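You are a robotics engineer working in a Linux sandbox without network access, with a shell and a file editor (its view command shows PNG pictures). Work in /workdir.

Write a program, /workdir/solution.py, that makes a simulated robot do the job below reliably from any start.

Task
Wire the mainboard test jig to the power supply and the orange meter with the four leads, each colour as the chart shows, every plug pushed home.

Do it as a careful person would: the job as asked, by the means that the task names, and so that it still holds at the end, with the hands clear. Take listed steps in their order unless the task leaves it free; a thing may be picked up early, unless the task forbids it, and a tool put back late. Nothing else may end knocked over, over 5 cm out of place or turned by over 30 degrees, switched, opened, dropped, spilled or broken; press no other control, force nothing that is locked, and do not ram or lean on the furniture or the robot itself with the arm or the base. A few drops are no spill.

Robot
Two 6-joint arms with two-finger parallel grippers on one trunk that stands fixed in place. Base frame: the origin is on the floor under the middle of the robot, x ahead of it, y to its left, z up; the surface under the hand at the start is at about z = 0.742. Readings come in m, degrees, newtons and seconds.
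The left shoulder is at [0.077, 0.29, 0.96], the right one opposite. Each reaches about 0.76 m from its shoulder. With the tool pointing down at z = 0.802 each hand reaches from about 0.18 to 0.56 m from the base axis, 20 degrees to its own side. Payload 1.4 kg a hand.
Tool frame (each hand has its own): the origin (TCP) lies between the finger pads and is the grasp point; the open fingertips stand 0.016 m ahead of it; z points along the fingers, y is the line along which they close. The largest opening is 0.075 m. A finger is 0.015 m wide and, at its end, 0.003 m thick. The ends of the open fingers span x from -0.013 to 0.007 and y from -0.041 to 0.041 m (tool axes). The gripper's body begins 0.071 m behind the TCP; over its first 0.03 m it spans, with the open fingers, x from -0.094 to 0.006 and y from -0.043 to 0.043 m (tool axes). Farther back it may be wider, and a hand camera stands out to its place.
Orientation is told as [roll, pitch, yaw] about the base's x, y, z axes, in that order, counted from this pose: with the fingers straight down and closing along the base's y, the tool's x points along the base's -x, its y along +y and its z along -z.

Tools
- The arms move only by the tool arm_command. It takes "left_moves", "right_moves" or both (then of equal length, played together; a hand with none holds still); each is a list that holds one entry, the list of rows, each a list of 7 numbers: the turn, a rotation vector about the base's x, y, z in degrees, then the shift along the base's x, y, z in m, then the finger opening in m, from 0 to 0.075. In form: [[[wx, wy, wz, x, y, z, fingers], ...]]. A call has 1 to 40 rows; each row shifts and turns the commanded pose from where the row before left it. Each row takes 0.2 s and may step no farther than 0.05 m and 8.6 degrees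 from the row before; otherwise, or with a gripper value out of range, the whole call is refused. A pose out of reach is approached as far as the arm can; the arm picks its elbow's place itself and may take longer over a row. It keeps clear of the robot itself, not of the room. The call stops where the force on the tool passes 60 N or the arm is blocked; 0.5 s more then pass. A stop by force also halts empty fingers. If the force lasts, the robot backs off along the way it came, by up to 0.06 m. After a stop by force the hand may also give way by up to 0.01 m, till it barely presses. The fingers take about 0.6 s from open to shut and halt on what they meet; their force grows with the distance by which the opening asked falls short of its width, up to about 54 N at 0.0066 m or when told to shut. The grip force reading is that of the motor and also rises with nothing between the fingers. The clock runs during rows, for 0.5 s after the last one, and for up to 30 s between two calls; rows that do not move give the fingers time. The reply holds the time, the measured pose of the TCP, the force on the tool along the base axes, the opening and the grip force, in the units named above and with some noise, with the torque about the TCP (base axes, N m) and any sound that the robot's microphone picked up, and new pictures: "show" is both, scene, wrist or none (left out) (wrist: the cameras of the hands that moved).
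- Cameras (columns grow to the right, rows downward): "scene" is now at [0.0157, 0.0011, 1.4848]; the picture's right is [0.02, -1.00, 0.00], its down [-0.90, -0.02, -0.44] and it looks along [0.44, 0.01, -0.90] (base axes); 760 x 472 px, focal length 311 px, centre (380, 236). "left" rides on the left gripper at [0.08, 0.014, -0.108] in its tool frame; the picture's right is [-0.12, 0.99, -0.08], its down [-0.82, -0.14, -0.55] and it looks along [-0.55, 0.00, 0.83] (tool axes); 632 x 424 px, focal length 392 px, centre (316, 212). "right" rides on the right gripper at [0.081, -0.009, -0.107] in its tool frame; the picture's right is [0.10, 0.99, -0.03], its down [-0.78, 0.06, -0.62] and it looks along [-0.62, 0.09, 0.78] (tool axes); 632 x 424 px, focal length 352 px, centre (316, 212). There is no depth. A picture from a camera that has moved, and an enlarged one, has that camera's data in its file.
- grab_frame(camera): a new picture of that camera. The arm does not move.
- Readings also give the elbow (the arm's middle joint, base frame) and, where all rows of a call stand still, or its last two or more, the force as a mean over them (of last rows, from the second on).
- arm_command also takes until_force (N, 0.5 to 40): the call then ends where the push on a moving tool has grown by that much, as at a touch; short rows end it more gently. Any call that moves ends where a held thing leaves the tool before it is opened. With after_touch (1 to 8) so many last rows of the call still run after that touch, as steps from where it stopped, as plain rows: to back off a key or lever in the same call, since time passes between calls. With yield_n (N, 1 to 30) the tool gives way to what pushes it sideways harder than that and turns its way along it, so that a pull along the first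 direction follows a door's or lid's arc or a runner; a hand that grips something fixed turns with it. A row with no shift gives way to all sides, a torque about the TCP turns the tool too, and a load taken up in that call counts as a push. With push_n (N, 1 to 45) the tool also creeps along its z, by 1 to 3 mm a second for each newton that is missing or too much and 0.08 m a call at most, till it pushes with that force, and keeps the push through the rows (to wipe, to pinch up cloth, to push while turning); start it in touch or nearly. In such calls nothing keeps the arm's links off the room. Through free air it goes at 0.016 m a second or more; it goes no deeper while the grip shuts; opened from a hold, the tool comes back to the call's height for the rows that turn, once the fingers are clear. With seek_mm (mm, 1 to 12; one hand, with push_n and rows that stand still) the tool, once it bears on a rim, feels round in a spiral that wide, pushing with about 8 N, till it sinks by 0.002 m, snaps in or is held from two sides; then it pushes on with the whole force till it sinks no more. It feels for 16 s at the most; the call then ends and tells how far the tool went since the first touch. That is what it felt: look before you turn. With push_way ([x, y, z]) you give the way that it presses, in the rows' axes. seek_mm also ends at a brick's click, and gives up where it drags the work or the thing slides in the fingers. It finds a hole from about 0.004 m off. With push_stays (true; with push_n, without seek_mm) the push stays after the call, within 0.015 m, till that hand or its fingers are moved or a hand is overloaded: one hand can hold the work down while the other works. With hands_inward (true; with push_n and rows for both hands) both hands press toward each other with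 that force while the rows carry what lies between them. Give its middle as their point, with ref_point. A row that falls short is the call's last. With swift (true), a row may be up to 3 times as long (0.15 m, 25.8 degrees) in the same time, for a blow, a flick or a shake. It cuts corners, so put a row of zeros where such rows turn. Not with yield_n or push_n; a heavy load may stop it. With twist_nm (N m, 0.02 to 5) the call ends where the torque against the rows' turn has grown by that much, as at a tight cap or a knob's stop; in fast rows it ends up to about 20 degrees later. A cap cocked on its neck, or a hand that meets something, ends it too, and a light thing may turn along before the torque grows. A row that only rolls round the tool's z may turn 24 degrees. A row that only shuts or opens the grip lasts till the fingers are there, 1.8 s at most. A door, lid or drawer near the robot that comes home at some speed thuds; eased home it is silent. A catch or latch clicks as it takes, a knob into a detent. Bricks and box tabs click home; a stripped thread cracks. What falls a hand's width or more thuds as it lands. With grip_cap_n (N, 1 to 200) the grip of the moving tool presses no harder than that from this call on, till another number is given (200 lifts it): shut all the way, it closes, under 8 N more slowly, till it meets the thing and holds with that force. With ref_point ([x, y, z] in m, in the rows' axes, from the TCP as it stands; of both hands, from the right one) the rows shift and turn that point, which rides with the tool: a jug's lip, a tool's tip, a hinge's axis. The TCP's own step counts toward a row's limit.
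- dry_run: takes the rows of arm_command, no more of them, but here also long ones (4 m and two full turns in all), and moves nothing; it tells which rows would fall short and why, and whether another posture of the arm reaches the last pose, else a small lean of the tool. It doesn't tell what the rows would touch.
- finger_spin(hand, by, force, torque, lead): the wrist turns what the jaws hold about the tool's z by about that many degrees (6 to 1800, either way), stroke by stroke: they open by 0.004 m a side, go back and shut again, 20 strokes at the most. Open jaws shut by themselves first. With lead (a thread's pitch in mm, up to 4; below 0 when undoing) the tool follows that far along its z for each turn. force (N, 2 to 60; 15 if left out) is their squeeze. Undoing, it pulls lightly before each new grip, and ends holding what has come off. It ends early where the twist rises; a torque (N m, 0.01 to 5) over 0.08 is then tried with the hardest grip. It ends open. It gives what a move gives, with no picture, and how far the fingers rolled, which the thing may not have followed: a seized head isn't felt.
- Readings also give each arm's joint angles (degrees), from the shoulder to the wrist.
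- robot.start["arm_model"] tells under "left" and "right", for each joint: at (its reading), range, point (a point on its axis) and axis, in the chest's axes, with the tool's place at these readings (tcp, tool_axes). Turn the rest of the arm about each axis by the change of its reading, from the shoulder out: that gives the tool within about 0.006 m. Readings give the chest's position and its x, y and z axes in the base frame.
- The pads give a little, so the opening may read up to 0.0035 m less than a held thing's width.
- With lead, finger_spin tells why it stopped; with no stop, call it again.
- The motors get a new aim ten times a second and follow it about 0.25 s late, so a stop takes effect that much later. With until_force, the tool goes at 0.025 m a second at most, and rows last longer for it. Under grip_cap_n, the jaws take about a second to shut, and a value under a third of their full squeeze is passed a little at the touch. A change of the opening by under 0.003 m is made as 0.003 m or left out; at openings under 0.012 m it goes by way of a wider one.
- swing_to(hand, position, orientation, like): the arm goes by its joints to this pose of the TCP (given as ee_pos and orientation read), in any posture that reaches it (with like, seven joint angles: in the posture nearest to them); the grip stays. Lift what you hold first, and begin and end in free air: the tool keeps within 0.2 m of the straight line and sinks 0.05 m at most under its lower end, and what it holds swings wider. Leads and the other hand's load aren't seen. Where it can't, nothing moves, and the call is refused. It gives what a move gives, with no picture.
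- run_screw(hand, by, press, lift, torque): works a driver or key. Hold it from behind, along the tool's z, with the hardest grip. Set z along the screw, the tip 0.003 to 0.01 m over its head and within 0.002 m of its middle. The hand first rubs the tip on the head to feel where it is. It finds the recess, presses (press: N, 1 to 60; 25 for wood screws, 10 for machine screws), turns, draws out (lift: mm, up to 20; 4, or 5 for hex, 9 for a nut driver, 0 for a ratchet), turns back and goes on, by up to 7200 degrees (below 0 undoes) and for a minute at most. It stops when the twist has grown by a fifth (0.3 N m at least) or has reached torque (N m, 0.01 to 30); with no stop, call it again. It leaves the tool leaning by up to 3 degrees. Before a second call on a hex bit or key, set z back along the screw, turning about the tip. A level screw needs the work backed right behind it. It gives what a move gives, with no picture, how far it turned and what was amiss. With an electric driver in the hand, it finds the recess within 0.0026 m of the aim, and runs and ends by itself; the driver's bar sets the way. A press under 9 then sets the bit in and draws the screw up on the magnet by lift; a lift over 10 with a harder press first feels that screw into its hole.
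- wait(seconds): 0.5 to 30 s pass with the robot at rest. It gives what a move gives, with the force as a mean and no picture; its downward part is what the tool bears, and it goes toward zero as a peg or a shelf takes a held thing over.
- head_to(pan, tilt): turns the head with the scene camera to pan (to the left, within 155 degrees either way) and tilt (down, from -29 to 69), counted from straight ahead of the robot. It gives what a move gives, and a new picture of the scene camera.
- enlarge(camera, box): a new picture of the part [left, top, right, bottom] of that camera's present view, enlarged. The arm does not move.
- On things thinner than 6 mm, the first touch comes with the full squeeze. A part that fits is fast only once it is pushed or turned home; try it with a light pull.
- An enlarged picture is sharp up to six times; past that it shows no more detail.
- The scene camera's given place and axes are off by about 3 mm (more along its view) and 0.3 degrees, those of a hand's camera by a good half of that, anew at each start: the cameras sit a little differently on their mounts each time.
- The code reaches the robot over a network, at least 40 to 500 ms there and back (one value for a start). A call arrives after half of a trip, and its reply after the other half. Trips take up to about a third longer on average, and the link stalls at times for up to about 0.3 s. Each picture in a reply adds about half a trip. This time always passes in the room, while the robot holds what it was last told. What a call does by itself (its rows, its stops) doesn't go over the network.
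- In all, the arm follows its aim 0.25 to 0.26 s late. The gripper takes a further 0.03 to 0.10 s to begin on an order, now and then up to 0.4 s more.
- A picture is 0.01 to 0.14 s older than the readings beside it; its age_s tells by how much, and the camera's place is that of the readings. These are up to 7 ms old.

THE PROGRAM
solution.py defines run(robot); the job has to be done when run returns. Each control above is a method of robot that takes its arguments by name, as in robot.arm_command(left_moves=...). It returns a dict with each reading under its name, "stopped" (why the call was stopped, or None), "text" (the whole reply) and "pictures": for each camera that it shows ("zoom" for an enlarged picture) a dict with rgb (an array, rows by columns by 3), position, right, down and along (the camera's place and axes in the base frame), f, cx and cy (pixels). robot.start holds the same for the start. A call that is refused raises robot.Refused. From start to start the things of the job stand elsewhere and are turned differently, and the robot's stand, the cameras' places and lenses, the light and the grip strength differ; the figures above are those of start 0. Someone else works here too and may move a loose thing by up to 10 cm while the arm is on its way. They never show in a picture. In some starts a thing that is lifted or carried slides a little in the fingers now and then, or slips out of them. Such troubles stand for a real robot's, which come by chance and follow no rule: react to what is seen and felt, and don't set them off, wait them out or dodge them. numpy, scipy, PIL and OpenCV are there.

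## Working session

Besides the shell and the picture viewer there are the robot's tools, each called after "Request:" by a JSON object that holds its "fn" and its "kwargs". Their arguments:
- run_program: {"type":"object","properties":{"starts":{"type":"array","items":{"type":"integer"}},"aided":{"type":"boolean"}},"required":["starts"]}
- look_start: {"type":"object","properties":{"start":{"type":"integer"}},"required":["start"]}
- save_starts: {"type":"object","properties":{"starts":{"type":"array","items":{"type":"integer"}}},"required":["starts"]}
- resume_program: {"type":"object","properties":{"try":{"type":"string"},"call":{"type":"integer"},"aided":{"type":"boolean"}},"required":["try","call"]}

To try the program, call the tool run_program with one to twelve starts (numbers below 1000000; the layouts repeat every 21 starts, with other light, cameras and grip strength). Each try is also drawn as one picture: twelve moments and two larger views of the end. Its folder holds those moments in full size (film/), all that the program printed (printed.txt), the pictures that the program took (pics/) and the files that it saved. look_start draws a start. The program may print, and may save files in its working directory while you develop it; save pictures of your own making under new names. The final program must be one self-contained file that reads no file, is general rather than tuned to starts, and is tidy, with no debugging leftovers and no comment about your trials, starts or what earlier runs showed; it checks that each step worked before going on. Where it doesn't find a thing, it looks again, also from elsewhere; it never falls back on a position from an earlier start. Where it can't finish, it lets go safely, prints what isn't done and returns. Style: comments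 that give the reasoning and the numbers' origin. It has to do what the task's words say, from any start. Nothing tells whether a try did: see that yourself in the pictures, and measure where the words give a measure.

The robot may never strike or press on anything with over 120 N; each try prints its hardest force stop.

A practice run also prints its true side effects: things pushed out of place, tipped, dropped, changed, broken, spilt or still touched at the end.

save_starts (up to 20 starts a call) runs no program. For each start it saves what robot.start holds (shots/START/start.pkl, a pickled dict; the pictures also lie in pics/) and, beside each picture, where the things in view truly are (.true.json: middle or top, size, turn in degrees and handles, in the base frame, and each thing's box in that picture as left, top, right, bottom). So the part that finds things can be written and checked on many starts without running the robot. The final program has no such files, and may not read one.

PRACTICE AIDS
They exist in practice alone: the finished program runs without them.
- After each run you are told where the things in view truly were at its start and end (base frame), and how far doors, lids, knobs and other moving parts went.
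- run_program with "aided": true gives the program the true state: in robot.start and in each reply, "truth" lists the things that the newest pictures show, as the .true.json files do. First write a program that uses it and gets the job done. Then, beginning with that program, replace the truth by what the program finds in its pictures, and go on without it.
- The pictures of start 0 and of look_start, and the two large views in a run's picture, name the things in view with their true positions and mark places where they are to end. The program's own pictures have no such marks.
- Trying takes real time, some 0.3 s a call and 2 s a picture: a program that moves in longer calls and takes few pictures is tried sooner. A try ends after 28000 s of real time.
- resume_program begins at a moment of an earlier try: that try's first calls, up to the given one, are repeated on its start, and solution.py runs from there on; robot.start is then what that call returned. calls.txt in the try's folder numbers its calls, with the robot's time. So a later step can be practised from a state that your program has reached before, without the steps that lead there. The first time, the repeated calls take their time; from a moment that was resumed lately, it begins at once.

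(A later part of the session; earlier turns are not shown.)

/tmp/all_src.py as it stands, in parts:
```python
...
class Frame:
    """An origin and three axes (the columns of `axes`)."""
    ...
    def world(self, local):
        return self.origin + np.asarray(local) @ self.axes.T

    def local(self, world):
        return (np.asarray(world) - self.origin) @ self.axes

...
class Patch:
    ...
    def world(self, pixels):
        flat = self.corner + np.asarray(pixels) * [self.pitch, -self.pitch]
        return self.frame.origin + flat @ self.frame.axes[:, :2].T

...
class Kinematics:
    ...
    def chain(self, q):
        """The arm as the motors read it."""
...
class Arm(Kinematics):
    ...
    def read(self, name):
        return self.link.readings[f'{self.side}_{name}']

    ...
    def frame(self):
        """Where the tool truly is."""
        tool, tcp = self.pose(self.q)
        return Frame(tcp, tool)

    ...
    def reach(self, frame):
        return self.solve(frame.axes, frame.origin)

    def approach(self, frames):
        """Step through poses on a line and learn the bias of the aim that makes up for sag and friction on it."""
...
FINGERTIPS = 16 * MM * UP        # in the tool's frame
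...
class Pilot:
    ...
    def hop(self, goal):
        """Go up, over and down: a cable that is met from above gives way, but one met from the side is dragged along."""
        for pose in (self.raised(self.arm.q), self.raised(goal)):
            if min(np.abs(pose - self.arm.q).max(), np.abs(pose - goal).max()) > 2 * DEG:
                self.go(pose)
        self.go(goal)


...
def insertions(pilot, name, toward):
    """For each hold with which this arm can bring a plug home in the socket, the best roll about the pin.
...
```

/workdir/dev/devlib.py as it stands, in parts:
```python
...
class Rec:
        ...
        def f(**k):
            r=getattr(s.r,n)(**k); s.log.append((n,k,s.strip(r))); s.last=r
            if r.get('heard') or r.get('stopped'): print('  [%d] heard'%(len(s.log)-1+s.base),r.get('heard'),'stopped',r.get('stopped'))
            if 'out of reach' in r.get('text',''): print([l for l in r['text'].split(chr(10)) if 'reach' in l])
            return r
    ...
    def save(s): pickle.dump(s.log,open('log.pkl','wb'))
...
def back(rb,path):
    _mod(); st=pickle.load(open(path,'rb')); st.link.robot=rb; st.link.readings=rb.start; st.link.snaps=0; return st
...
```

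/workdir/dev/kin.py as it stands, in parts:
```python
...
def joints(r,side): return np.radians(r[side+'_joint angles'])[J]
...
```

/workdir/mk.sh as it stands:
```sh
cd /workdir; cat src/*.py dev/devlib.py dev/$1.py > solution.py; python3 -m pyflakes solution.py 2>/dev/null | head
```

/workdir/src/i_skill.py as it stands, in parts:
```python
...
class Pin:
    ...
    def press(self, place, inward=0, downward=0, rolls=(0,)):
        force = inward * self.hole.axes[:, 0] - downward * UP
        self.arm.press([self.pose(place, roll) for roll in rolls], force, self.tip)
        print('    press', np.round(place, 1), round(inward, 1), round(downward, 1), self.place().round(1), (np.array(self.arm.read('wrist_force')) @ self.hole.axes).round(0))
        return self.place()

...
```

```bash
cd /workdir; grep -v task runs/042_start5/printed.txt | cut -c1-170
```

```text
supply - black [-0.25 -0.15] None
  stage left 2.84 0.11357024855306842 [-0.2453 -0.1346 -0.2968 -0.1318] 84 86
  touch -1 [0.1 0.2 1.1] [-0.8, -0.1, 10.7]
  grip 0.0011 [-1.   0.6  1.4] [-1.2, -1.0, 5.4]
  touch 2 [ 1.5 -1.2  3.7] [0.0, -0.3, 0.7]
  touch -4 [-0.7  1.4 -1.8] [-15.3, -5.3, 22.2]
  grip 0.0103 [ 2.   0.5 -1.1] [-1.8, -0.7, 4.2]
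  ring plain 0.88 [ 1.2 -4.1 -1.7] [-0.2 -4.1 -1.2]
TRUE start plug [ -34.7 -103.4  -19. ] yaw -4.0 tilt 90 slide [0. 0. 0.] -73.0 hand az 15.9 el 0.2 snap False
    press [ -4   0 -10] 0 0 [ -2.8   0.2 -10.7] [-2. -1. -1.]
    press [ -2   0 -10] 0 0 [ -0.6  -0.7 -10.8] [-3.  0. -2.]
    press [  0   0 -10] 0 0 [  0.9  -0.9 -10.9] [-2.  1. -1.]
    press [  2   0 -10] 0 0 [  3.2  -0.7 -10.8] [-2.  0. -1.]
    press [  4   0 -10] 0 0 [  4.2  -0.5 -11.2] [-2.  1. -1.]
    press [  6   0 -10] 0 0 [ 4.3 -0.8 -9.1] [-2.  0. -0.]
    press [  8   0 -10] 0 0 [ 4.5 -1.  -7.3] [-5. -0. -3.]
    press [  4.5   0.  -10. ] 2.5 0 [ 4.7 -0.3 -8.7] [-1. -1.  1.]
    press [ 4.5  0.2 -8. ] 2.5 0 [ 4.5 -0.2 -7.5] [-4. -1. -5.]
    press [ 4.5  0.3 -6. ] 2.5 0 [ 4.5  0.1 -5.7] [-6.  0. -5.]
    press [ 4.5  0.2 -4. ] 2.5 0 [ 4.3  0.2 -3.9] [-3. -1. -2.]
    press [ 4.5  0.1 -2. ] 2.5 0 [ 5.7 -0.  -2.4] [-2.  1. -1.]
    press [4.5 0.2 0. ] 2.5 0 [ 6.4  1.2 -1.6] [-2. -1. -2.]
    press [ 4.5 -0.4  2. ] 2.5 0 [ 8.1  0.  -0.9] [-6.  1. -8.]
KEPT m at call 420 t 773 cpu 9
TRUE mouth plug [-34.  -80.6 -29. ] yaw -6.0 tilt 89 slide [0. 0. 0.] -73.0 hand az 16.0 el 0.2 snap False
   3 [ 8.7  0.5 -1.2] [-9. -0. -4.] TRUE y plug [-34.  -80.6 -29. ] yaw -8.0 tilt 89 slide [0. 0. 0.] -73.0 hand az 16.1 el -0.3 snap False
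   3 [ 8.4 -0.1 -1. ] [-5. -0. -6.] TRUE p plug [-34.  -80.6 -28. ] yaw -9.0 tilt 89 slide [0. 0. 0.] -73.0 hand az 16.1 el -0.5 snap False
   3 [ 8.9  0.4 -1. ] [-8. -1. -7.] TRUE y plug [-33.8 -79.6 -29. ] yaw -9.0 tilt 89 slide [0. 0. 0.] -73.0 hand az 15.8 el -0.5 snap False
   4 [ 9.6 -0.2 -0.9] [-8. -0. -7.] TRUE p plug [-33.8 -79.6 -29. ] yaw -8.0 tilt 89 slide [0. 0. 0.] -73.0 hand az 16.1 el -0.3 snap False
   4 [11.7 -0.5 -1.9] [-3. -0.  1.] TRUE y plug [-34.1 -77.4 -28. ] yaw -7.0 tilt 89 slide [0. 0. 0.] -73.0 hand az 16.4 el -0.2 snap False
   4 [11.5 -1.8 -1.4] [4. 0. 5.] TRUE p plug [-33.5 -76.8 -29. ] yaw 1.0 tilt 90 slide [-1.2 -0.7  0. ] -74.0 hand az 16.2 el -0.8 snap False
   5 [13.1 -2.  -1.3] [-6. -1.  1.] TRUE y plug [-33.2 -75.8 -29. ] yaw 3.0 tilt 90 slide [-1.2 -0.7  0. ] -74.0 hand az 16.0 el -0.4 snap False
   5 [14.  -2.4 -1.4] [-12.  -1.  -7.] TRUE p plug [-33.2 -75.8 -29. ] yaw -7.0 tilt 89 slide [-1.2 -0.7  0. ] -74.0 hand az 16.1 el -0.4 snap False
   5 [14.2 -2.2 -1.2] [-10.  -1.  -6.] TRUE y plug [-33.9 -74.6 -29. ] yaw -5.0 tilt 89 slide [-1.2 -0.7  0. ] -74.0 hand az 15.9 el -0.6 snap False
   6 [14.6 -4.  -0.7] [-1. -0.  2.] TRUE p plug [-32.9 -74.8 -29. ] yaw 9.0 tilt 91 slide [-2.2 -0.4  0. ] -74.0 hand az 16.3 el -0.9 snap False
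   6 [14.7 -3.5 -0.2] [-10.  -0.  -6.] TRUE y plug [-32.9 -74.8 -29. ] yaw 11.0 tilt 92 slide [-2.2 -0.4  0. ] -74.0 hand az 15.9 el -0.5 snap False
   6 [15.7 -3.6 -1.6] [-19.  -2. -10.] TRUE p plug [-33.9 -74.6 -28. ] yaw -9.0 tilt 89 slide [-2.2 -0.4  0. ] -74.0 hand az 16.2 el -0.3 snap False
   7 [16.1 -3.8 -1.8] [-15.  -1.  -7.] TRUE y plug [-33.9 -74.6 -29. ] yaw -6.0 tilt 89 slide [-2.2 -0.4  0. ] -74.0 hand az 16.0 el -0.4 snap False
   8 [16.5 -5.5 -0.7] [-4. -2. -1.] TRUE p plug [-32.6 -75.1 -29. ] yaw 10.0 tilt 91 slide [-3.2 -0.1  0. ] -75.0 hand az 16.5 el -1.0 snap False
                                                                                                                                                                          
```

```bash
cd /workdir && cat > dev/d8.py <<'E'
RESUME=('/workdir/runs/034_start5/s4.pkl',345)
def run(robot):
    rb=Rec(robot)
    try:
        job=back(rb,RESUME[0]); rb.base=RESUME[1]; job.pilots[0].other_arm=job.pilots[1].arm; job.pilots[1].other_arm=job.pilots[0].arm
        b=job.bench; pilot=job.pilots[0]; arm=pilot.arm; arm.opening=0
        I=min(insertions(pilot,'supply -',-b.frame.axes[:,0]),key=lambda o:o.cost); axes=(I.pin@I.hold).axes
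        def P(x,h,y=0.02): return Frame(b.supply.world([x,y,h])-axes@FINGERTIPS,axes)
        for h,x1 in ((0.112,-0.035),(0.045,-0.02)):
            pilot.hop(arm.reach(P(-0.115,h)))
            arm.approach([P(x,h) for x in (-0.105,-0.095)])
            for x in np.arange(-0.09,x1,0.004):
                arm.press([P(x,h)]); f=np.array(arm.read('wrist_force'))@b.supply.axes; tq=np.array(arm.read('wrist_torque')); J=arm.chain(arm.q)
                tau=(np.cross(J.tcp-J.joints[4],arm.read('wrist_force'))+tq)@J.axes[4]
                r=rb.grab_frame(camera='left'); s=[t for t in r['truth'] if 'supply' in t['name']][0]
                print(h,round(x*1e3),(b.supply.local(arm.frame().world(FINGERTIPS))*1e3).round(1),f.round(1),'yawjoint N %.2f'%((arm.aim-arm.q)[4]*14/0.18),'tau %.2f'%tau,s['centre'],s['yaw'],s['tilt'])
            arm.press([P(-0.115,h)])
    except Exception:
        import traceback; print(traceback.format_exc()[-900:])
    finally:
        rb.save(); print(' '*3000)
E
bash mk.sh d8
```

```text
(no output)
```

Request:
{"fn": "resume_program", "kwargs": {"try": "034_start5", "call": 345, "aided": true}}

```text
start 5: the program ran to its end; ended at 724 s after 74 calls; force stops 0; side effects: none; picture: runs/043_start5/film.png
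truly, at the start (base frame, m): red patch lead middle [0.395, 0.059, 0.75]; red banana plug middle [0.406, 0.292, 0.751], turned 3.0 degrees; red banana plug middle [0.399, -0.17, 0.755], turned 15.0 degrees; yellow patch lead middle [0.399, -0.018, 0.75]; yellow banana plug middle [0.393, 0.209, 0.751], turned 15.0 degrees; yellow banana plug middle [0.404, -0.249, 0.751], turned 2.0 degrees; black patch lead middle [0.387, 0.134, 0.749]; black banana plug middle [0.34, 0.364, 0.751], turned 10.0 degrees; black banana plug middle [0.435, -0.096, 0.751], turned 13.0 degrees; blue patch lead middle [0.4, -0.094, 0.749]; blue banana plug middle [0.372, 0.137, 0.751], turned -1.0 degrees; blue banana plug middle [0.441, -0.324, 0.751], turned 2.0 degrees; small power supply middle [0.536, 0.316, 0.806], turned -73.0 degrees; orange meter middle [0.537, -0.218, 0.763], turned -92.0 degrees
truly, at the end (base frame, m): red patch lead middle [0.388, 0.237, 0.799]; red banana plug middle [0.507, 0.171, 0.78], turned 42.0 degrees; red banana plug middle [0.327, 0.402, 0.753], turned -163.0 degrees; yellow patch lead middle [0.385, -0.063, 0.776]; yellow banana plug middle [0.352, -0.254, 0.751], turned -166.0 degrees; yellow banana plug middle [0.5, -0.024, 0.78], turned -63.0 degrees; black patch lead middle [0.422, 0.141, 0.771]; black banana plug middle [0.505, 0.115, 0.781], turned 72.0 degrees; black banana plug middle [0.366, 0.331, 0.751], turned -179.0 degrees; blue patch lead middle [0.398, -0.059, 0.774]; blue banana plug middle [0.292, -0.241, 0.751], turned 81.0 degrees; blue banana plug middle [0.502, 0.032, 0.78], turned -123.0 degrees; small power supply middle [0.546, 0.304, 0.806], turned -66.0 degrees
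```

```bash
cd /workdir; grep -v task runs/043_start5/printed.txt | cut -c1-170
```

```text
0.112 -90 [-90.1  19.5 111. ] [-0.6  1.8  0. ] yawjoint N -0.33 tau -0.08 [0.536, 0.316, 0.806] -73.0 0
0.112 -86 [-85.8  19.5 110.9] [-0.3 -0.2  0.3] yawjoint N -0.22 tau 0.01 [0.536, 0.316, 0.806] -73.0 0
0.112 -82 [-82.   19.5 110.9] [-0.5  0.1 -0.4] yawjoint N -0.21 tau -0.07 [0.536, 0.316, 0.806] -73.0 0
0.112 -78 [-78.3  19.3 110.8] [-0.8 -1.9 -0.1] yawjoint N -0.11 tau -0.05 [0.536, 0.316, 0.806] -73.0 0
0.112 -74 [-74.2  19.7 111.1] [-0.5 -1.7 -0.3] yawjoint N -0.13 tau -0.00 [0.536, 0.316, 0.806] -73.0 0
0.112 -70 [-69.8  20.1 111.8] [-0.4 -1.7  0.2] yawjoint N -0.41 tau -0.02 [0.536, 0.316, 0.806] -73.0 0
0.112 -66 [-66.   20.2 111.8] [-0.  -0.4  1.3] yawjoint N -0.45 tau 0.06 [0.536, 0.316, 0.806] -73.0 0
0.112 -62 [-61.9  20.4 111.6] [-0.7 -1.6  1.4] yawjoint N -0.34 tau -0.05 [0.536, 0.316, 0.806] -73.0 0
0.112 -58 [-57.9  19.9 111.7] [-0.4 -0.5 -0.5] yawjoint N -0.47 tau -0.05 [0.536, 0.316, 0.806] -73.0 0
0.112 -54 [-53.9  19.9 112.1] [-1.  -2.   0.1] yawjoint N -0.36 tau -0.07 [0.536, 0.316, 0.806] -73.0 0
0.112 -50 [-52.1  20.9 111.3] [-2.3 -2.8  1.5] yawjoint N 0.71 tau -0.21 [0.536, 0.316, 0.806] -73.0 0
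0.112 -46 [-51.8  21.  111.7] [-3.3 -2.4  1.6] yawjoint N 1.72 tau -0.38 [0.536, 0.316, 0.806] -73.0 0
0.112 -42 [-51.7  21.1 111.5] [-2.9 -2.   3.5] yawjoint N 2.62 tau -0.39 [0.536, 0.316, 0.806] -73.0 0
0.112 -38 [-51.   21.1 111.1] [-6.2 -4.6  4.1] yawjoint N 3.80 tau -0.79 [0.536, 0.316, 0.806] -73.0 0
0.045 -90 [-89.9  20.   44.6] [-0.3  0.3 -2.4] yawjoint N -0.58 tau -0.08 [0.536, 0.316, 0.806] -73.0 0
0.045 -86 [-86.2  19.7  44.7] [ 1.2  1.7 -2. ] yawjoint N -1.09 tau 0.12 [0.536, 0.316, 0.806] -73.0 0
0.045 -82 [-81.3  19.7  44.6] [-1.3 -1.6 -0.6] yawjoint N -1.02 tau -0.16 [0.536, 0.316, 0.806] -73.0 0
0.045 -78 [-77.8  20.1  45. ] [-1.6  1.7  0. ] yawjoint N -1.03 tau -0.29 [0.536, 0.316, 0.806] -73.0 0
0.045 -74 [-73.2  20.8  45.3] [-1.7 -2.   0.5] yawjoint N -0.82 tau -0.22 [0.536, 0.316, 0.806] -73.0 0
0.045 -70 [-69.6  20.4  45.4] [-0.5  0.  -0.2] yawjoint N -0.89 tau -0.04 [0.536, 0.316, 0.806] -73.0 0
0.045 -66 [-66.1  21.   46.4] [-0.6  0.8  0.1] yawjoint N -1.22 tau -0.11 [0.536, 0.316, 0.806] -73.0 0
0.045 -62 [-61.4  20.5  45.9] [-1.  -1.9  2.2] yawjoint N -1.37 tau -0.04 [0.536, 0.316, 0.806] -73.0 0
0.045 -58 [-57.3  20.7  46.3] [-1.1 -1.   0. ] yawjoint N -1.26 tau -0.12 [0.536, 0.316, 0.806] -73.0 0
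0.045 -54 [-54.   20.8  46.2] [-1.5 -2.1  0.1] yawjoint N -0.95 tau -0.13 [0.536, 0.316, 0.806] -73.0 0
0.045 -50 [-54.1  20.8  45.7] [-3.  -1.4  2.7] yawjoint N 0.48 tau -0.27 [0.536, 0.316, 0.806] -73.0 0
0.045 -46 [-53.9  21.   45.4] [-5.8 -4.   2.9] yawjoint N 1.43 tau -0.61 [0.536, 0.316, 0.806] -73.0 0
0.045 -42 [-53.   21.1  45.2] [-6.6 -4.6  3.8] yawjoint N 2.61 tau -0.68 [0.537, 0.315, 0.806] -72.0 0
0.045 -38 [-49.1  21.3  44.8] [-5.3 -5.6  5.8] yawjoint N 3.13 tau -0.58 [0.539, 0.313, 0.806] -71.0 0
0.045 -34 [-45.9  21.3  45. ] [-7.4 -1.9  2.4] yawjoint N 2.81 tau -0.92 [0.541, 0.311, 0.806] -70.0 0
0.045 -30 [-41.9  20.5  44.8] [-5.7 -4.7  3.4] yawjoint N 3.09 tau -0.59 [0.542, 0.309, 0.806] -69.0 0
0.045 -26 [-37.2  20.9  44.5] [-5.3 -5.7  3.7] yawjoint N 2.88 tau -0.54 [0.544, 0.306, 0.806] -67.0 0
0.045 -22 [-33.4  20.9  44.1] [-6.4 -5.5  3.5] yawjoint N 2.72 tau -0.68 [0.546, 0.304, 0.806] -66.0 0
                                                                                                                                                                          
```

```bash
cd /workdir && wc -l src/*.py dev/*.py && cat src/a_geom.py src/b_kin.py src/c_arm.py
```

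```text
   171 src/a_geom.py
   100 src/b_kin.py
   132 src/c_arm.py
   163 src/d_see.py
   259 src/e_bench.py
   127 src/f_plan.py
   122 src/g_calib.py
    55 src/h_hold.py
   252 src/i_skill.py
   225 src/j_job.py
     1 dev/am.py
    45 dev/arm2.py
    75 dev/ba.py
     1 dev/cal0.py
     9 dev/d1.py
    23 dev/d2.py
     4 dev/d3.py
    18 dev/d4.py
    33 dev/d5.py
    20 dev/d6.py
    39 dev/d7.py
    21 dev/d8.py
    32 dev/devlib.py
    29 dev/e1.py
    25 dev/e10.py
    24 dev/e11.py
    26 dev/e12.py
    23 dev/e13.py
    61 dev/e2.py
    28 dev/e3.py
    24 dev/e4.py
    26 dev/e5.py
    34 dev/e6.py
    19 dev/e7.py
    23 dev/e8.py
    12 dev/e9.py
    46 dev/fit2.py
    38 dev/fit3.py
    16 dev/fitc.py
    25 dev/fitm.py
    66 dev/kin.py
    78 dev/off.py
    13 dev/t1.py
     7 dev/t2.py
    20 dev/t3.py
    30 dev/t4.py
    26 dev/t5.py
     7 dev/t6.py
    11 dev/t7.py
    26 dev/util.py
  2690 total
"""Wire the test jig to the power supply and the meter with four banana leads.

Lengths are in metres, forces in newtons and angles in radians unless a name says otherwise.
"""
import itertools
from collections import namedtuple
from contextlib import contextmanager, nullcontext

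import cv2
import numpy as np
from scipy import ndimage, sparse
from scipy.optimize import least_squares, minimize
from scipy.sparse.csgraph import dijkstra
from scipy.spatial.transform import Rotation

DEG = np.pi / 180
MM = 0.001
UP = np.array([0.0, 0.0, 1.0])


class Failed(Exception):
    """A step did not work; the message says which."""


# ---------------------------------------------------------------- geometry

def norm(v):
    return np.linalg.norm(v, axis=-1)


def unit(v):
    return np.asarray(v, float) / norm(v)[..., None]


def heading(azimuth):
    return np.stack([np.cos(azimuth), np.sin(azimuth), 0 * azimuth], -1)


def azimuth_of(v):
    return np.arctan2(v[..., 1], v[..., 0])


def wrapped(angle):
    return (angle + np.pi) % (2 * np.pi) - np.pi


def turn(axis, angle=1.0):
    """Rotation matrices about one axis; `angle` may be an array."""
    vectors = np.multiply.outer(angle, np.asarray(axis, float))
    return Rotation.from_rotvec(vectors.reshape(-1, 3)).as_matrix().reshape(vectors.shape + (3,))


def rotation_vector(matrix):
    return Rotation.from_matrix(matrix).as_rotvec()


def apply(matrix, v):
    return np.einsum('...ij,...j->...i', matrix, v)


def grid(*ranges):
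    """Every combination of the given values, as one flat array for each range."""
    return [values.ravel() for values in np.meshgrid(*ranges, indexing='ij')]


class Frame:
    """An origin and three axes (the columns of `axes`)."""

    def __init__(self, origin, axes):
        self.origin, self.axes = np.asarray(origin, float), np.asarray(axes, float)

    @classmethod
    def level(cls, origin, azimuth):
        return cls(origin, turn(UP, azimuth))

    def world(self, local):
        return self.origin + np.asarray(local) @ self.axes.T

    def local(self, world):
        return (np.asarray(world) - self.origin) @ self.axes

    def moved(self, shift):
        return Frame(self.origin + shift, self.axes)

    def inverse(self):
        return Frame(self.local(np.zeros(3)), self.axes.T)

    def __matmul__(self, inner):
        return Frame(self.world(inner.origin), self.axes @ inner.axes)


class Box:
    """The space between two corners in a frame."""

    def __init__(self, frame, low, high):
        self.frame, self.low, self.high = frame, np.asarray(low, float), np.asarray(high, float)

    def distance(self, points):
        beyond = np.abs(self.frame.local(points) - (self.low + self.high) / 2) - (self.high - self.low) / 2
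        return norm(np.maximum(beyond, 0)) + np.minimum(beyond.max(-1), 0)

    def corners(self):
        return self.frame.world(list(itertools.product(*zip(self.low, self.high))))


class Patch:
    """A pixel grid on a frame's x-y plane: columns run along x, rows against y."""

    def __init__(self, frame, x_range, y_range, pitch):
        self.frame, self.pitch = frame, pitch
        self.corner = np.array([x_range[0], y_range[1]])
        self.shape = (int(np.ptp(y_range) / pitch) + 1, int(np.ptp(x_range) / pitch) + 1)

    def world(self, pixels):
        flat = self.corner + np.asarray(pixels) * [self.pitch, -self.pitch]
        return self.frame.origin + flat @ self.frame.axes[:, :2].T

    def pixel(self, points):
        return (self.frame.local(points)[..., :2] - self.corner) / [self.pitch, -self.pitch]

    def points(self):
        return self.world(np.stack(np.meshgrid(np.arange(self.shape[1]), np.arange(self.shape[0])), -1))


def sample(image, pixels, outside=0.0):
    """Values of a one-channel image at (column, row) places."""
    return ndimage.map_coordinates(image, [pixels[..., 1], pixels[..., 0]], order=1, cval=outside)


class View:
    """A picture and the pinhole camera that took it."""

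    def __init__(self, picture):
        self.rgb, self.focal = np.asarray(picture['rgb'], np.uint8), picture['f']
        # The camera data count from a pixel's corner, arrays from its middle.
        self.centre = np.array([picture['cx'], picture['cy']]) - 0.5
        self.frame = Frame(picture['position'], np.transpose([picture[k] for k in ('right', 'down', 'along')]))

    def pixel(self, points):
        local = self.frame.local(points)
        return self.centre + self.focal * local[..., :2] / np.maximum(local[..., 2:], 1e-4)

    def ray(self, pixels):
        flat = (np.asarray(pixels) - self.centre) / self.focal
        return unit(flat @ self.frame.axes[:, :2].T + self.frame.axes[:, 2])

    def inset(self, pixels):
        """How far the pixels lie inside the picture's border."""
        return np.minimum(pixels, np.array(self.rgb.shape[1::-1]) - 1 - pixels).min(-1)


def pierce(origin, rays, plane):
    """Where rays from `origin` meet the x-y plane of the frame `plane`."""
    normal = plane.axes[:, 2]
    return origin + rays * (((plane.origin - origin) @ normal) / (rays @ normal))[..., None]


def rectify(views, patch):
    """The patch seen square on, each pixel from the sharpest view that shows it; black where none does."""
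    points = patch.points()
    image, best = np.zeros(patch.shape + (3,), np.uint8), np.zeros(patch.shape)
    for view in views:
        pixels = view.pixel(points).astype(np.float32)
        inset = view.inset(pixels)
        rank = np.where(inset > 2, view.focal + inset, 0)
        better = rank > best
        image[better] = cv2.remap(view.rgb, pixels, None, cv2.INTER_LINEAR)[better]
        best = np.maximum(best, rank)
    return image


# ---------------------------------------------------------------- the arm's kinematics

# What separates the true arm from its readings, and how large each part may be expected to be:
# zero errors of the six joints (the wrist's are the "2 to 6 degrees" of the robot's data), shift
# and tilt of the arm's foot, give of joints 2 to 5 under gravity (rad per N m), and shift of the hand.
ERROR_MEAN = np.r_[np.zeros(11), 0.001, 0.0005, 0.007, 0.014, np.zeros(3)]
ERROR_SPREAD = np.r_[[0.01] * 3, [0.05] * 3, [0.012] * 5, 0.0005, 0.001, 0.003, 0.005, [0.002] * 3]

Chain = namedtuple('Chain', 'joints axes tool tcp')


class Kinematics:
    """A yaw joint, three pitch joints, a wrist yaw and a roll; all angles are 0 with the arm straight up.

    The sizes and limits are taken from the robot's arm model. Every method takes stacks of poses."""

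    def __init__(self, start, side):
        model = start['arm_model'][side]
        used = [0, 1, 3, 4, 5, 6]                   # the model's third joint is a rigid placeholder
        chest = Frame(start['chest position'], np.transpose(start['chest axes']))
        points = chest.world(model['point'])[used]
        tool = Frame(chest.world(model['tcp']), chest.axes @ np.transpose(model['tool_axes']))
        self.hand = -np.array([tool.local(points[5])[0], 0, tool.local(points[4])[2]])
        self.foot = np.r_[points[0, :2], points[1, 2]]
        self.shoulder = norm(points[1] - self.foot)
        links = np.diff([*points[1:4], tool.world(-self.hand)], axis=0)
        self.lengths = norm(links)
        pitches = np.arctan2(links @ unit(points[1] - self.foot), links[:, 2])
        offsets = np.diff(pitches, prepend=0) - np.radians(model['at'])[used][1:4]
        self.limits = np.radians(model['range'])[used]
        self.limits[1:4] += wrapped(offsets)[:, None]
        self.limits[4] -= 90 * DEG                  # the wrist yaw reads 90 degrees when straight
        self.limits[0] = [-100 * DEG, 100 * DEG]    # the work lies in front of the robot
        self.limits[2, 0] = 12 * DEG                # keep off the singular, fully stretched elbow
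        self.error = ERROR_MEAN.copy()

    def chain(self, q):
        """The arm as the motors read it."""
        q = np.asarray(q, float)
        out = heading(q[..., 0])
        across = np.cross(UP, out)
        pitches = np.cumsum(q[..., 1:4], -1)
        joints = [self.foot + 0 * out, self.foot + self.shoulder * out]
        for i, length in enumerate(self.lengths):
            pitch = pitches[..., i, None]
            joints.append(joints[-1] + length * (np.sin(pitch) * out + np.cos(pitch) * UP))
        wrist = turn(UP, q[..., 0]) @ turn([0, 1, 0], pitches[..., 2])
        tool = wrist @ turn([1, 0, 0], q[..., 4]) @ turn(UP, q[..., 5])
        axes = [UP + 0 * out, across, across, across, wrist[..., 0], tool[..., 2]]
        return Chain(np.stack(joints + joints[-1:], -2), np.stack(axes, -2), tool, joints[-1] + tool @ self.hand)

    def angles(self, tool, tcp):
        """Inverse of `chain`. A pose out of reach gives a straight elbow, which is beyond its limit."""
        wrist = tcp - tool @ self.hand - self.foot
        yaw = azimuth_of(wrist)
        out = heading(yaw)
        pitch = np.arctan2((tool[..., 2] * out).sum(-1), tool[..., 2, 2])
        r = (wrist * out).sum(-1) - self.shoulder - self.lengths[2] * np.sin(pitch)
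        h = wrist[..., 2] - self.lengths[2] * np.cos(pitch)
        upper, fore = self.lengths[:2]
        elbow = np.arccos(np.clip((r * r + h * h - upper ** 2 - fore ** 2) / (2 * upper * fore), -1, 1))
        lift = np.arctan2(r, h) - np.arctan2(fore * np.sin(elbow), upper + fore * np.cos(elbow))
        rest = np.swapaxes(turn(UP, yaw) @ turn([0, 1, 0], pitch), -1, -2) @ tool
        return np.stack([yaw, lift, elbow, wrapped(pitch - lift - elbow),
                         np.arctan2(-rest[..., 1, 2], rest[..., 2, 2]),
                         np.arctan2(-rest[..., 0, 1], rest[..., 0, 0])], -1)

    def deviation(self, q, error):
        """True joint angles less the read ones. The masses are rough: the fitted give absorbs their scale."""
        joints, axes, tool, tcp = self.chain(q)
        masses = [(1.2, joints[..., 1:3, :].mean(-2)), (1.0, joints[..., 2:4, :].mean(-2)),
                  (0.45, joints[..., 3:5, :].mean(-2)), (1.1, tcp + tool @ [-0.035, 0, -0.105])]
        deviation = error[:6] + np.zeros(np.shape(q))
        for j in range(1, 5):
            moment = sum(9.8 * mass * np.cross(UP, centre - joints[..., j, :]) for mass, centre in masses[j - 1:])
            deviation[..., j] += error[10 + j] * (moment * axes[..., j, :]).sum(-1)
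        return deviation

    def pose(self, q, error=None):
        """The true tool axes and TCP at the read angles q."""
        error = self.error if error is None else error
        _, _, tool, tcp = self.chain(q + self.deviation(q, error))
        tilt = turn([error[9], error[10], 0])
        return tilt @ tool, self.foot + error[6:9] + (tcp + tool @ error[15:] - self.foot) @ tilt.T

    def solve(self, tool, tcp):
        """Inverse of `pose`."""
        tilt = turn([self.error[9], self.error[10], 0])
        shape = np.broadcast_shapes(np.shape(tool)[:-2], np.shape(tcp)[:-1])
        q = true = self.angles(np.broadcast_to(tilt.T @ tool, shape + (3, 3)),
                               self.foot + (tcp - tool @ self.error[15:] - self.foot - self.error[6:9]) @ tilt)
        for _ in range(3):
            q = true - self.deviation(q, self.error)
        return q

    def slack(self, q, spare=0):
        """How far the nearest joint is from its limit, beyond what it should have to spare."""
        return (np.minimum(q - self.limits[:, 0], self.limits[:, 1] - q) - spare).min(-1)


# ---------------------------------------------------------------- moving an arm

class Link:
    """The robot, with its latest readings kept and the snaps that it has heard counted."""

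    def __init__(self, robot):
        self.robot, self.readings, self.snaps = robot, robot.start, 0

    def call(self, control, **arguments):
        try:
            reply = getattr(self.robot, control)(**arguments)
        except self.robot.Refused as refusal:
            raise Failed(f'{control} was refused: {refusal}') from refusal
        if 'left_ee_pos' in reply:
            self.readings = reply
        self.snaps += 'snap' in str(reply.get('heard'))
        return reply

    def enlarge(self, camera, whole, points, focal):
        """The camera's view `whole`, and as many enlarged views of that focal length as it takes to show the points."""
        size = np.array(whole.rgb.shape[1::-1])
        span = np.round(size / np.clip(focal / whole.focal, 1, 6))
        pixels = np.clip(whole.pixel(points).reshape(-1, 2), 0, size)
        counts = np.ceil(np.ptp(pixels, axis=0) / (0.95 * span) + 1e-6)
        views = [whole]
        for index in itertools.product(*map(np.arange, counts)):
            middle = (pixels.min(0) + pixels.max(0)) / 2 + (index - (counts - 1) / 2) * 0.95 * span
            if np.any(np.all(np.abs(pixels - middle) < span / 2, axis=1)):
                corner = np.clip(np.round(middle - span / 2), 0, size - span)
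                reply = self.call('enlarge', camera=camera, box=[int(v) for v in np.r_[corner, corner + span]])
                views.append(View(reply['pictures']['zoom']))
        return views


class Arm(Kinematics):
    """One arm with its gripper and camera."""

    # Folded up above its own shoulder, where it neither hides the bench nor meets a wall.
    PARK = np.array([0, -28, 60, 88, 0, 0]) * DEG
    WIDEST = 0.075
    # N m per rad by which a joint is held back from its aim, from the force readings under a push.
    STIFFNESS = np.array([230, 230, 230, 14, 14, 11])

    def __init__(self, link, side):
        super().__init__(link.robot.start, side)
        self.link, self.side = link, side
        self.aim, self.bias, self.opening = self.q, np.zeros(6), self.WIDEST
        self.mount = self.read_frame().inverse() @ View(link.robot.start['pictures'][side]).frame

    def read(self, name):
        return self.link.readings[f'{self.side}_{name}']

    def read_frame(self):
        axes = Rotation.from_euler('xyz', self.read('orientation'), degrees=True).as_matrix()
        return Frame(self.read('ee_pos'), axes @ np.diag([-1.0, 1.0, -1.0]))

    @property
    def q(self):
        """The joint angles, worked out from the pose reading, which is finer than their own."""
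        frame = self.read_frame()
        return self.angles(frame.axes, frame.origin)

    def frame(self):
        """Where the tool truly is."""
        tool, tcp = self.pose(self.q)
        return Frame(tcp, tool)

    def look(self, points=None, focal=0):
        """The hand camera's view, and enlarged ones of any given points, each with the camera's true place."""
        views = [View(self.link.call('grab_frame', camera=self.side)['pictures'][self.side])]
        camera = views[0].frame = self.frame() @ self.mount
        if points is not None:
            views = self.link.enlarge(self.side, views[0], points, focal)
        for view in views:
            view.frame = camera
        return views

    def rows(self, path):
        """Rows that lead through the joint angles in `path`, kept under the 0.05 m and 8.6 degrees a row may take."""
        rows = []
        for a, b in zip(path[:-1], path[1:]):
            for count in itertools.count(1):
                _, _, tool, tcp = self.chain(np.linspace(a, b, count + 1))
                turns = np.degrees(rotation_vector(tool[1:] @ np.swapaxes(tool[:-1], 1, 2)))
                shifts = np.diff(tcp, axis=0)
                if norm(turns).max() < 7 and norm(shifts).max() < 0.04:
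                    break
            rows += np.c_[turns, shifts, np.full(count, self.opening)].tolist()
        return rows

    def play(self, path):
        """Lead the motors' aim through `path`, and let it stand there for a row."""
        rows = self.rows([self.aim, *path, path[-1]])
        self.aim = path[-1]
        for first in range(0, len(rows), 40):
            reply = self.link.call('arm_command', **{self.side + '_moves': [rows[first:first + 40]]})
            if reply['stopped'] or 'out of reach' in reply['text']:
                self.aim = self.q
                raise Failed(f"the {self.side} arm was stopped: {reply['stopped'] or 'out of reach'}")

    def move(self, path):
        """A move through free air. It counts from where the arm is, so that no error builds up in the aim."""
        self.aim = self.q
        self.play(path)

    def reach(self, frame):
        return self.solve(frame.axes, frame.origin)

    def approach(self, frames):
        """Step through poses on a line and learn the bias of the aim that makes up for sag and friction on it."""
        self.bias = self.aim - self.q
        for frame in frames:
            self.press([frame])
            if norm(self.read('wrist_force')) > 30:     # twice what friction makes of the reading
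                raise Failed(f'the {self.side} hand met something')
            self.bias = self.bias + 0.7 * (self.reach(frame) - self.q)      # not all of it: part of the miss is chance

    def spring(self, q, force, at):
        """The joints are springs: this far they must be aimed beyond q to press with `force` at the tool's point `at`."""
        joints, axes, tool, tcp = self.chain(q)
        return np.cross(axes, tcp + tool @ at - joints) @ force / self.STIFFNESS

    def press(self, frames, force=np.zeros(3), at=np.zeros(3)):
        """After `approach`, lead the tool through poses while it presses with that force."""
        self.play([q + self.bias + self.spring(q, force, at) for q in map(self.reach, frames)])

    def grip(self, opening):
        self.opening = opening
        self.play([self.aim])
        return self.read('grip_width')
```

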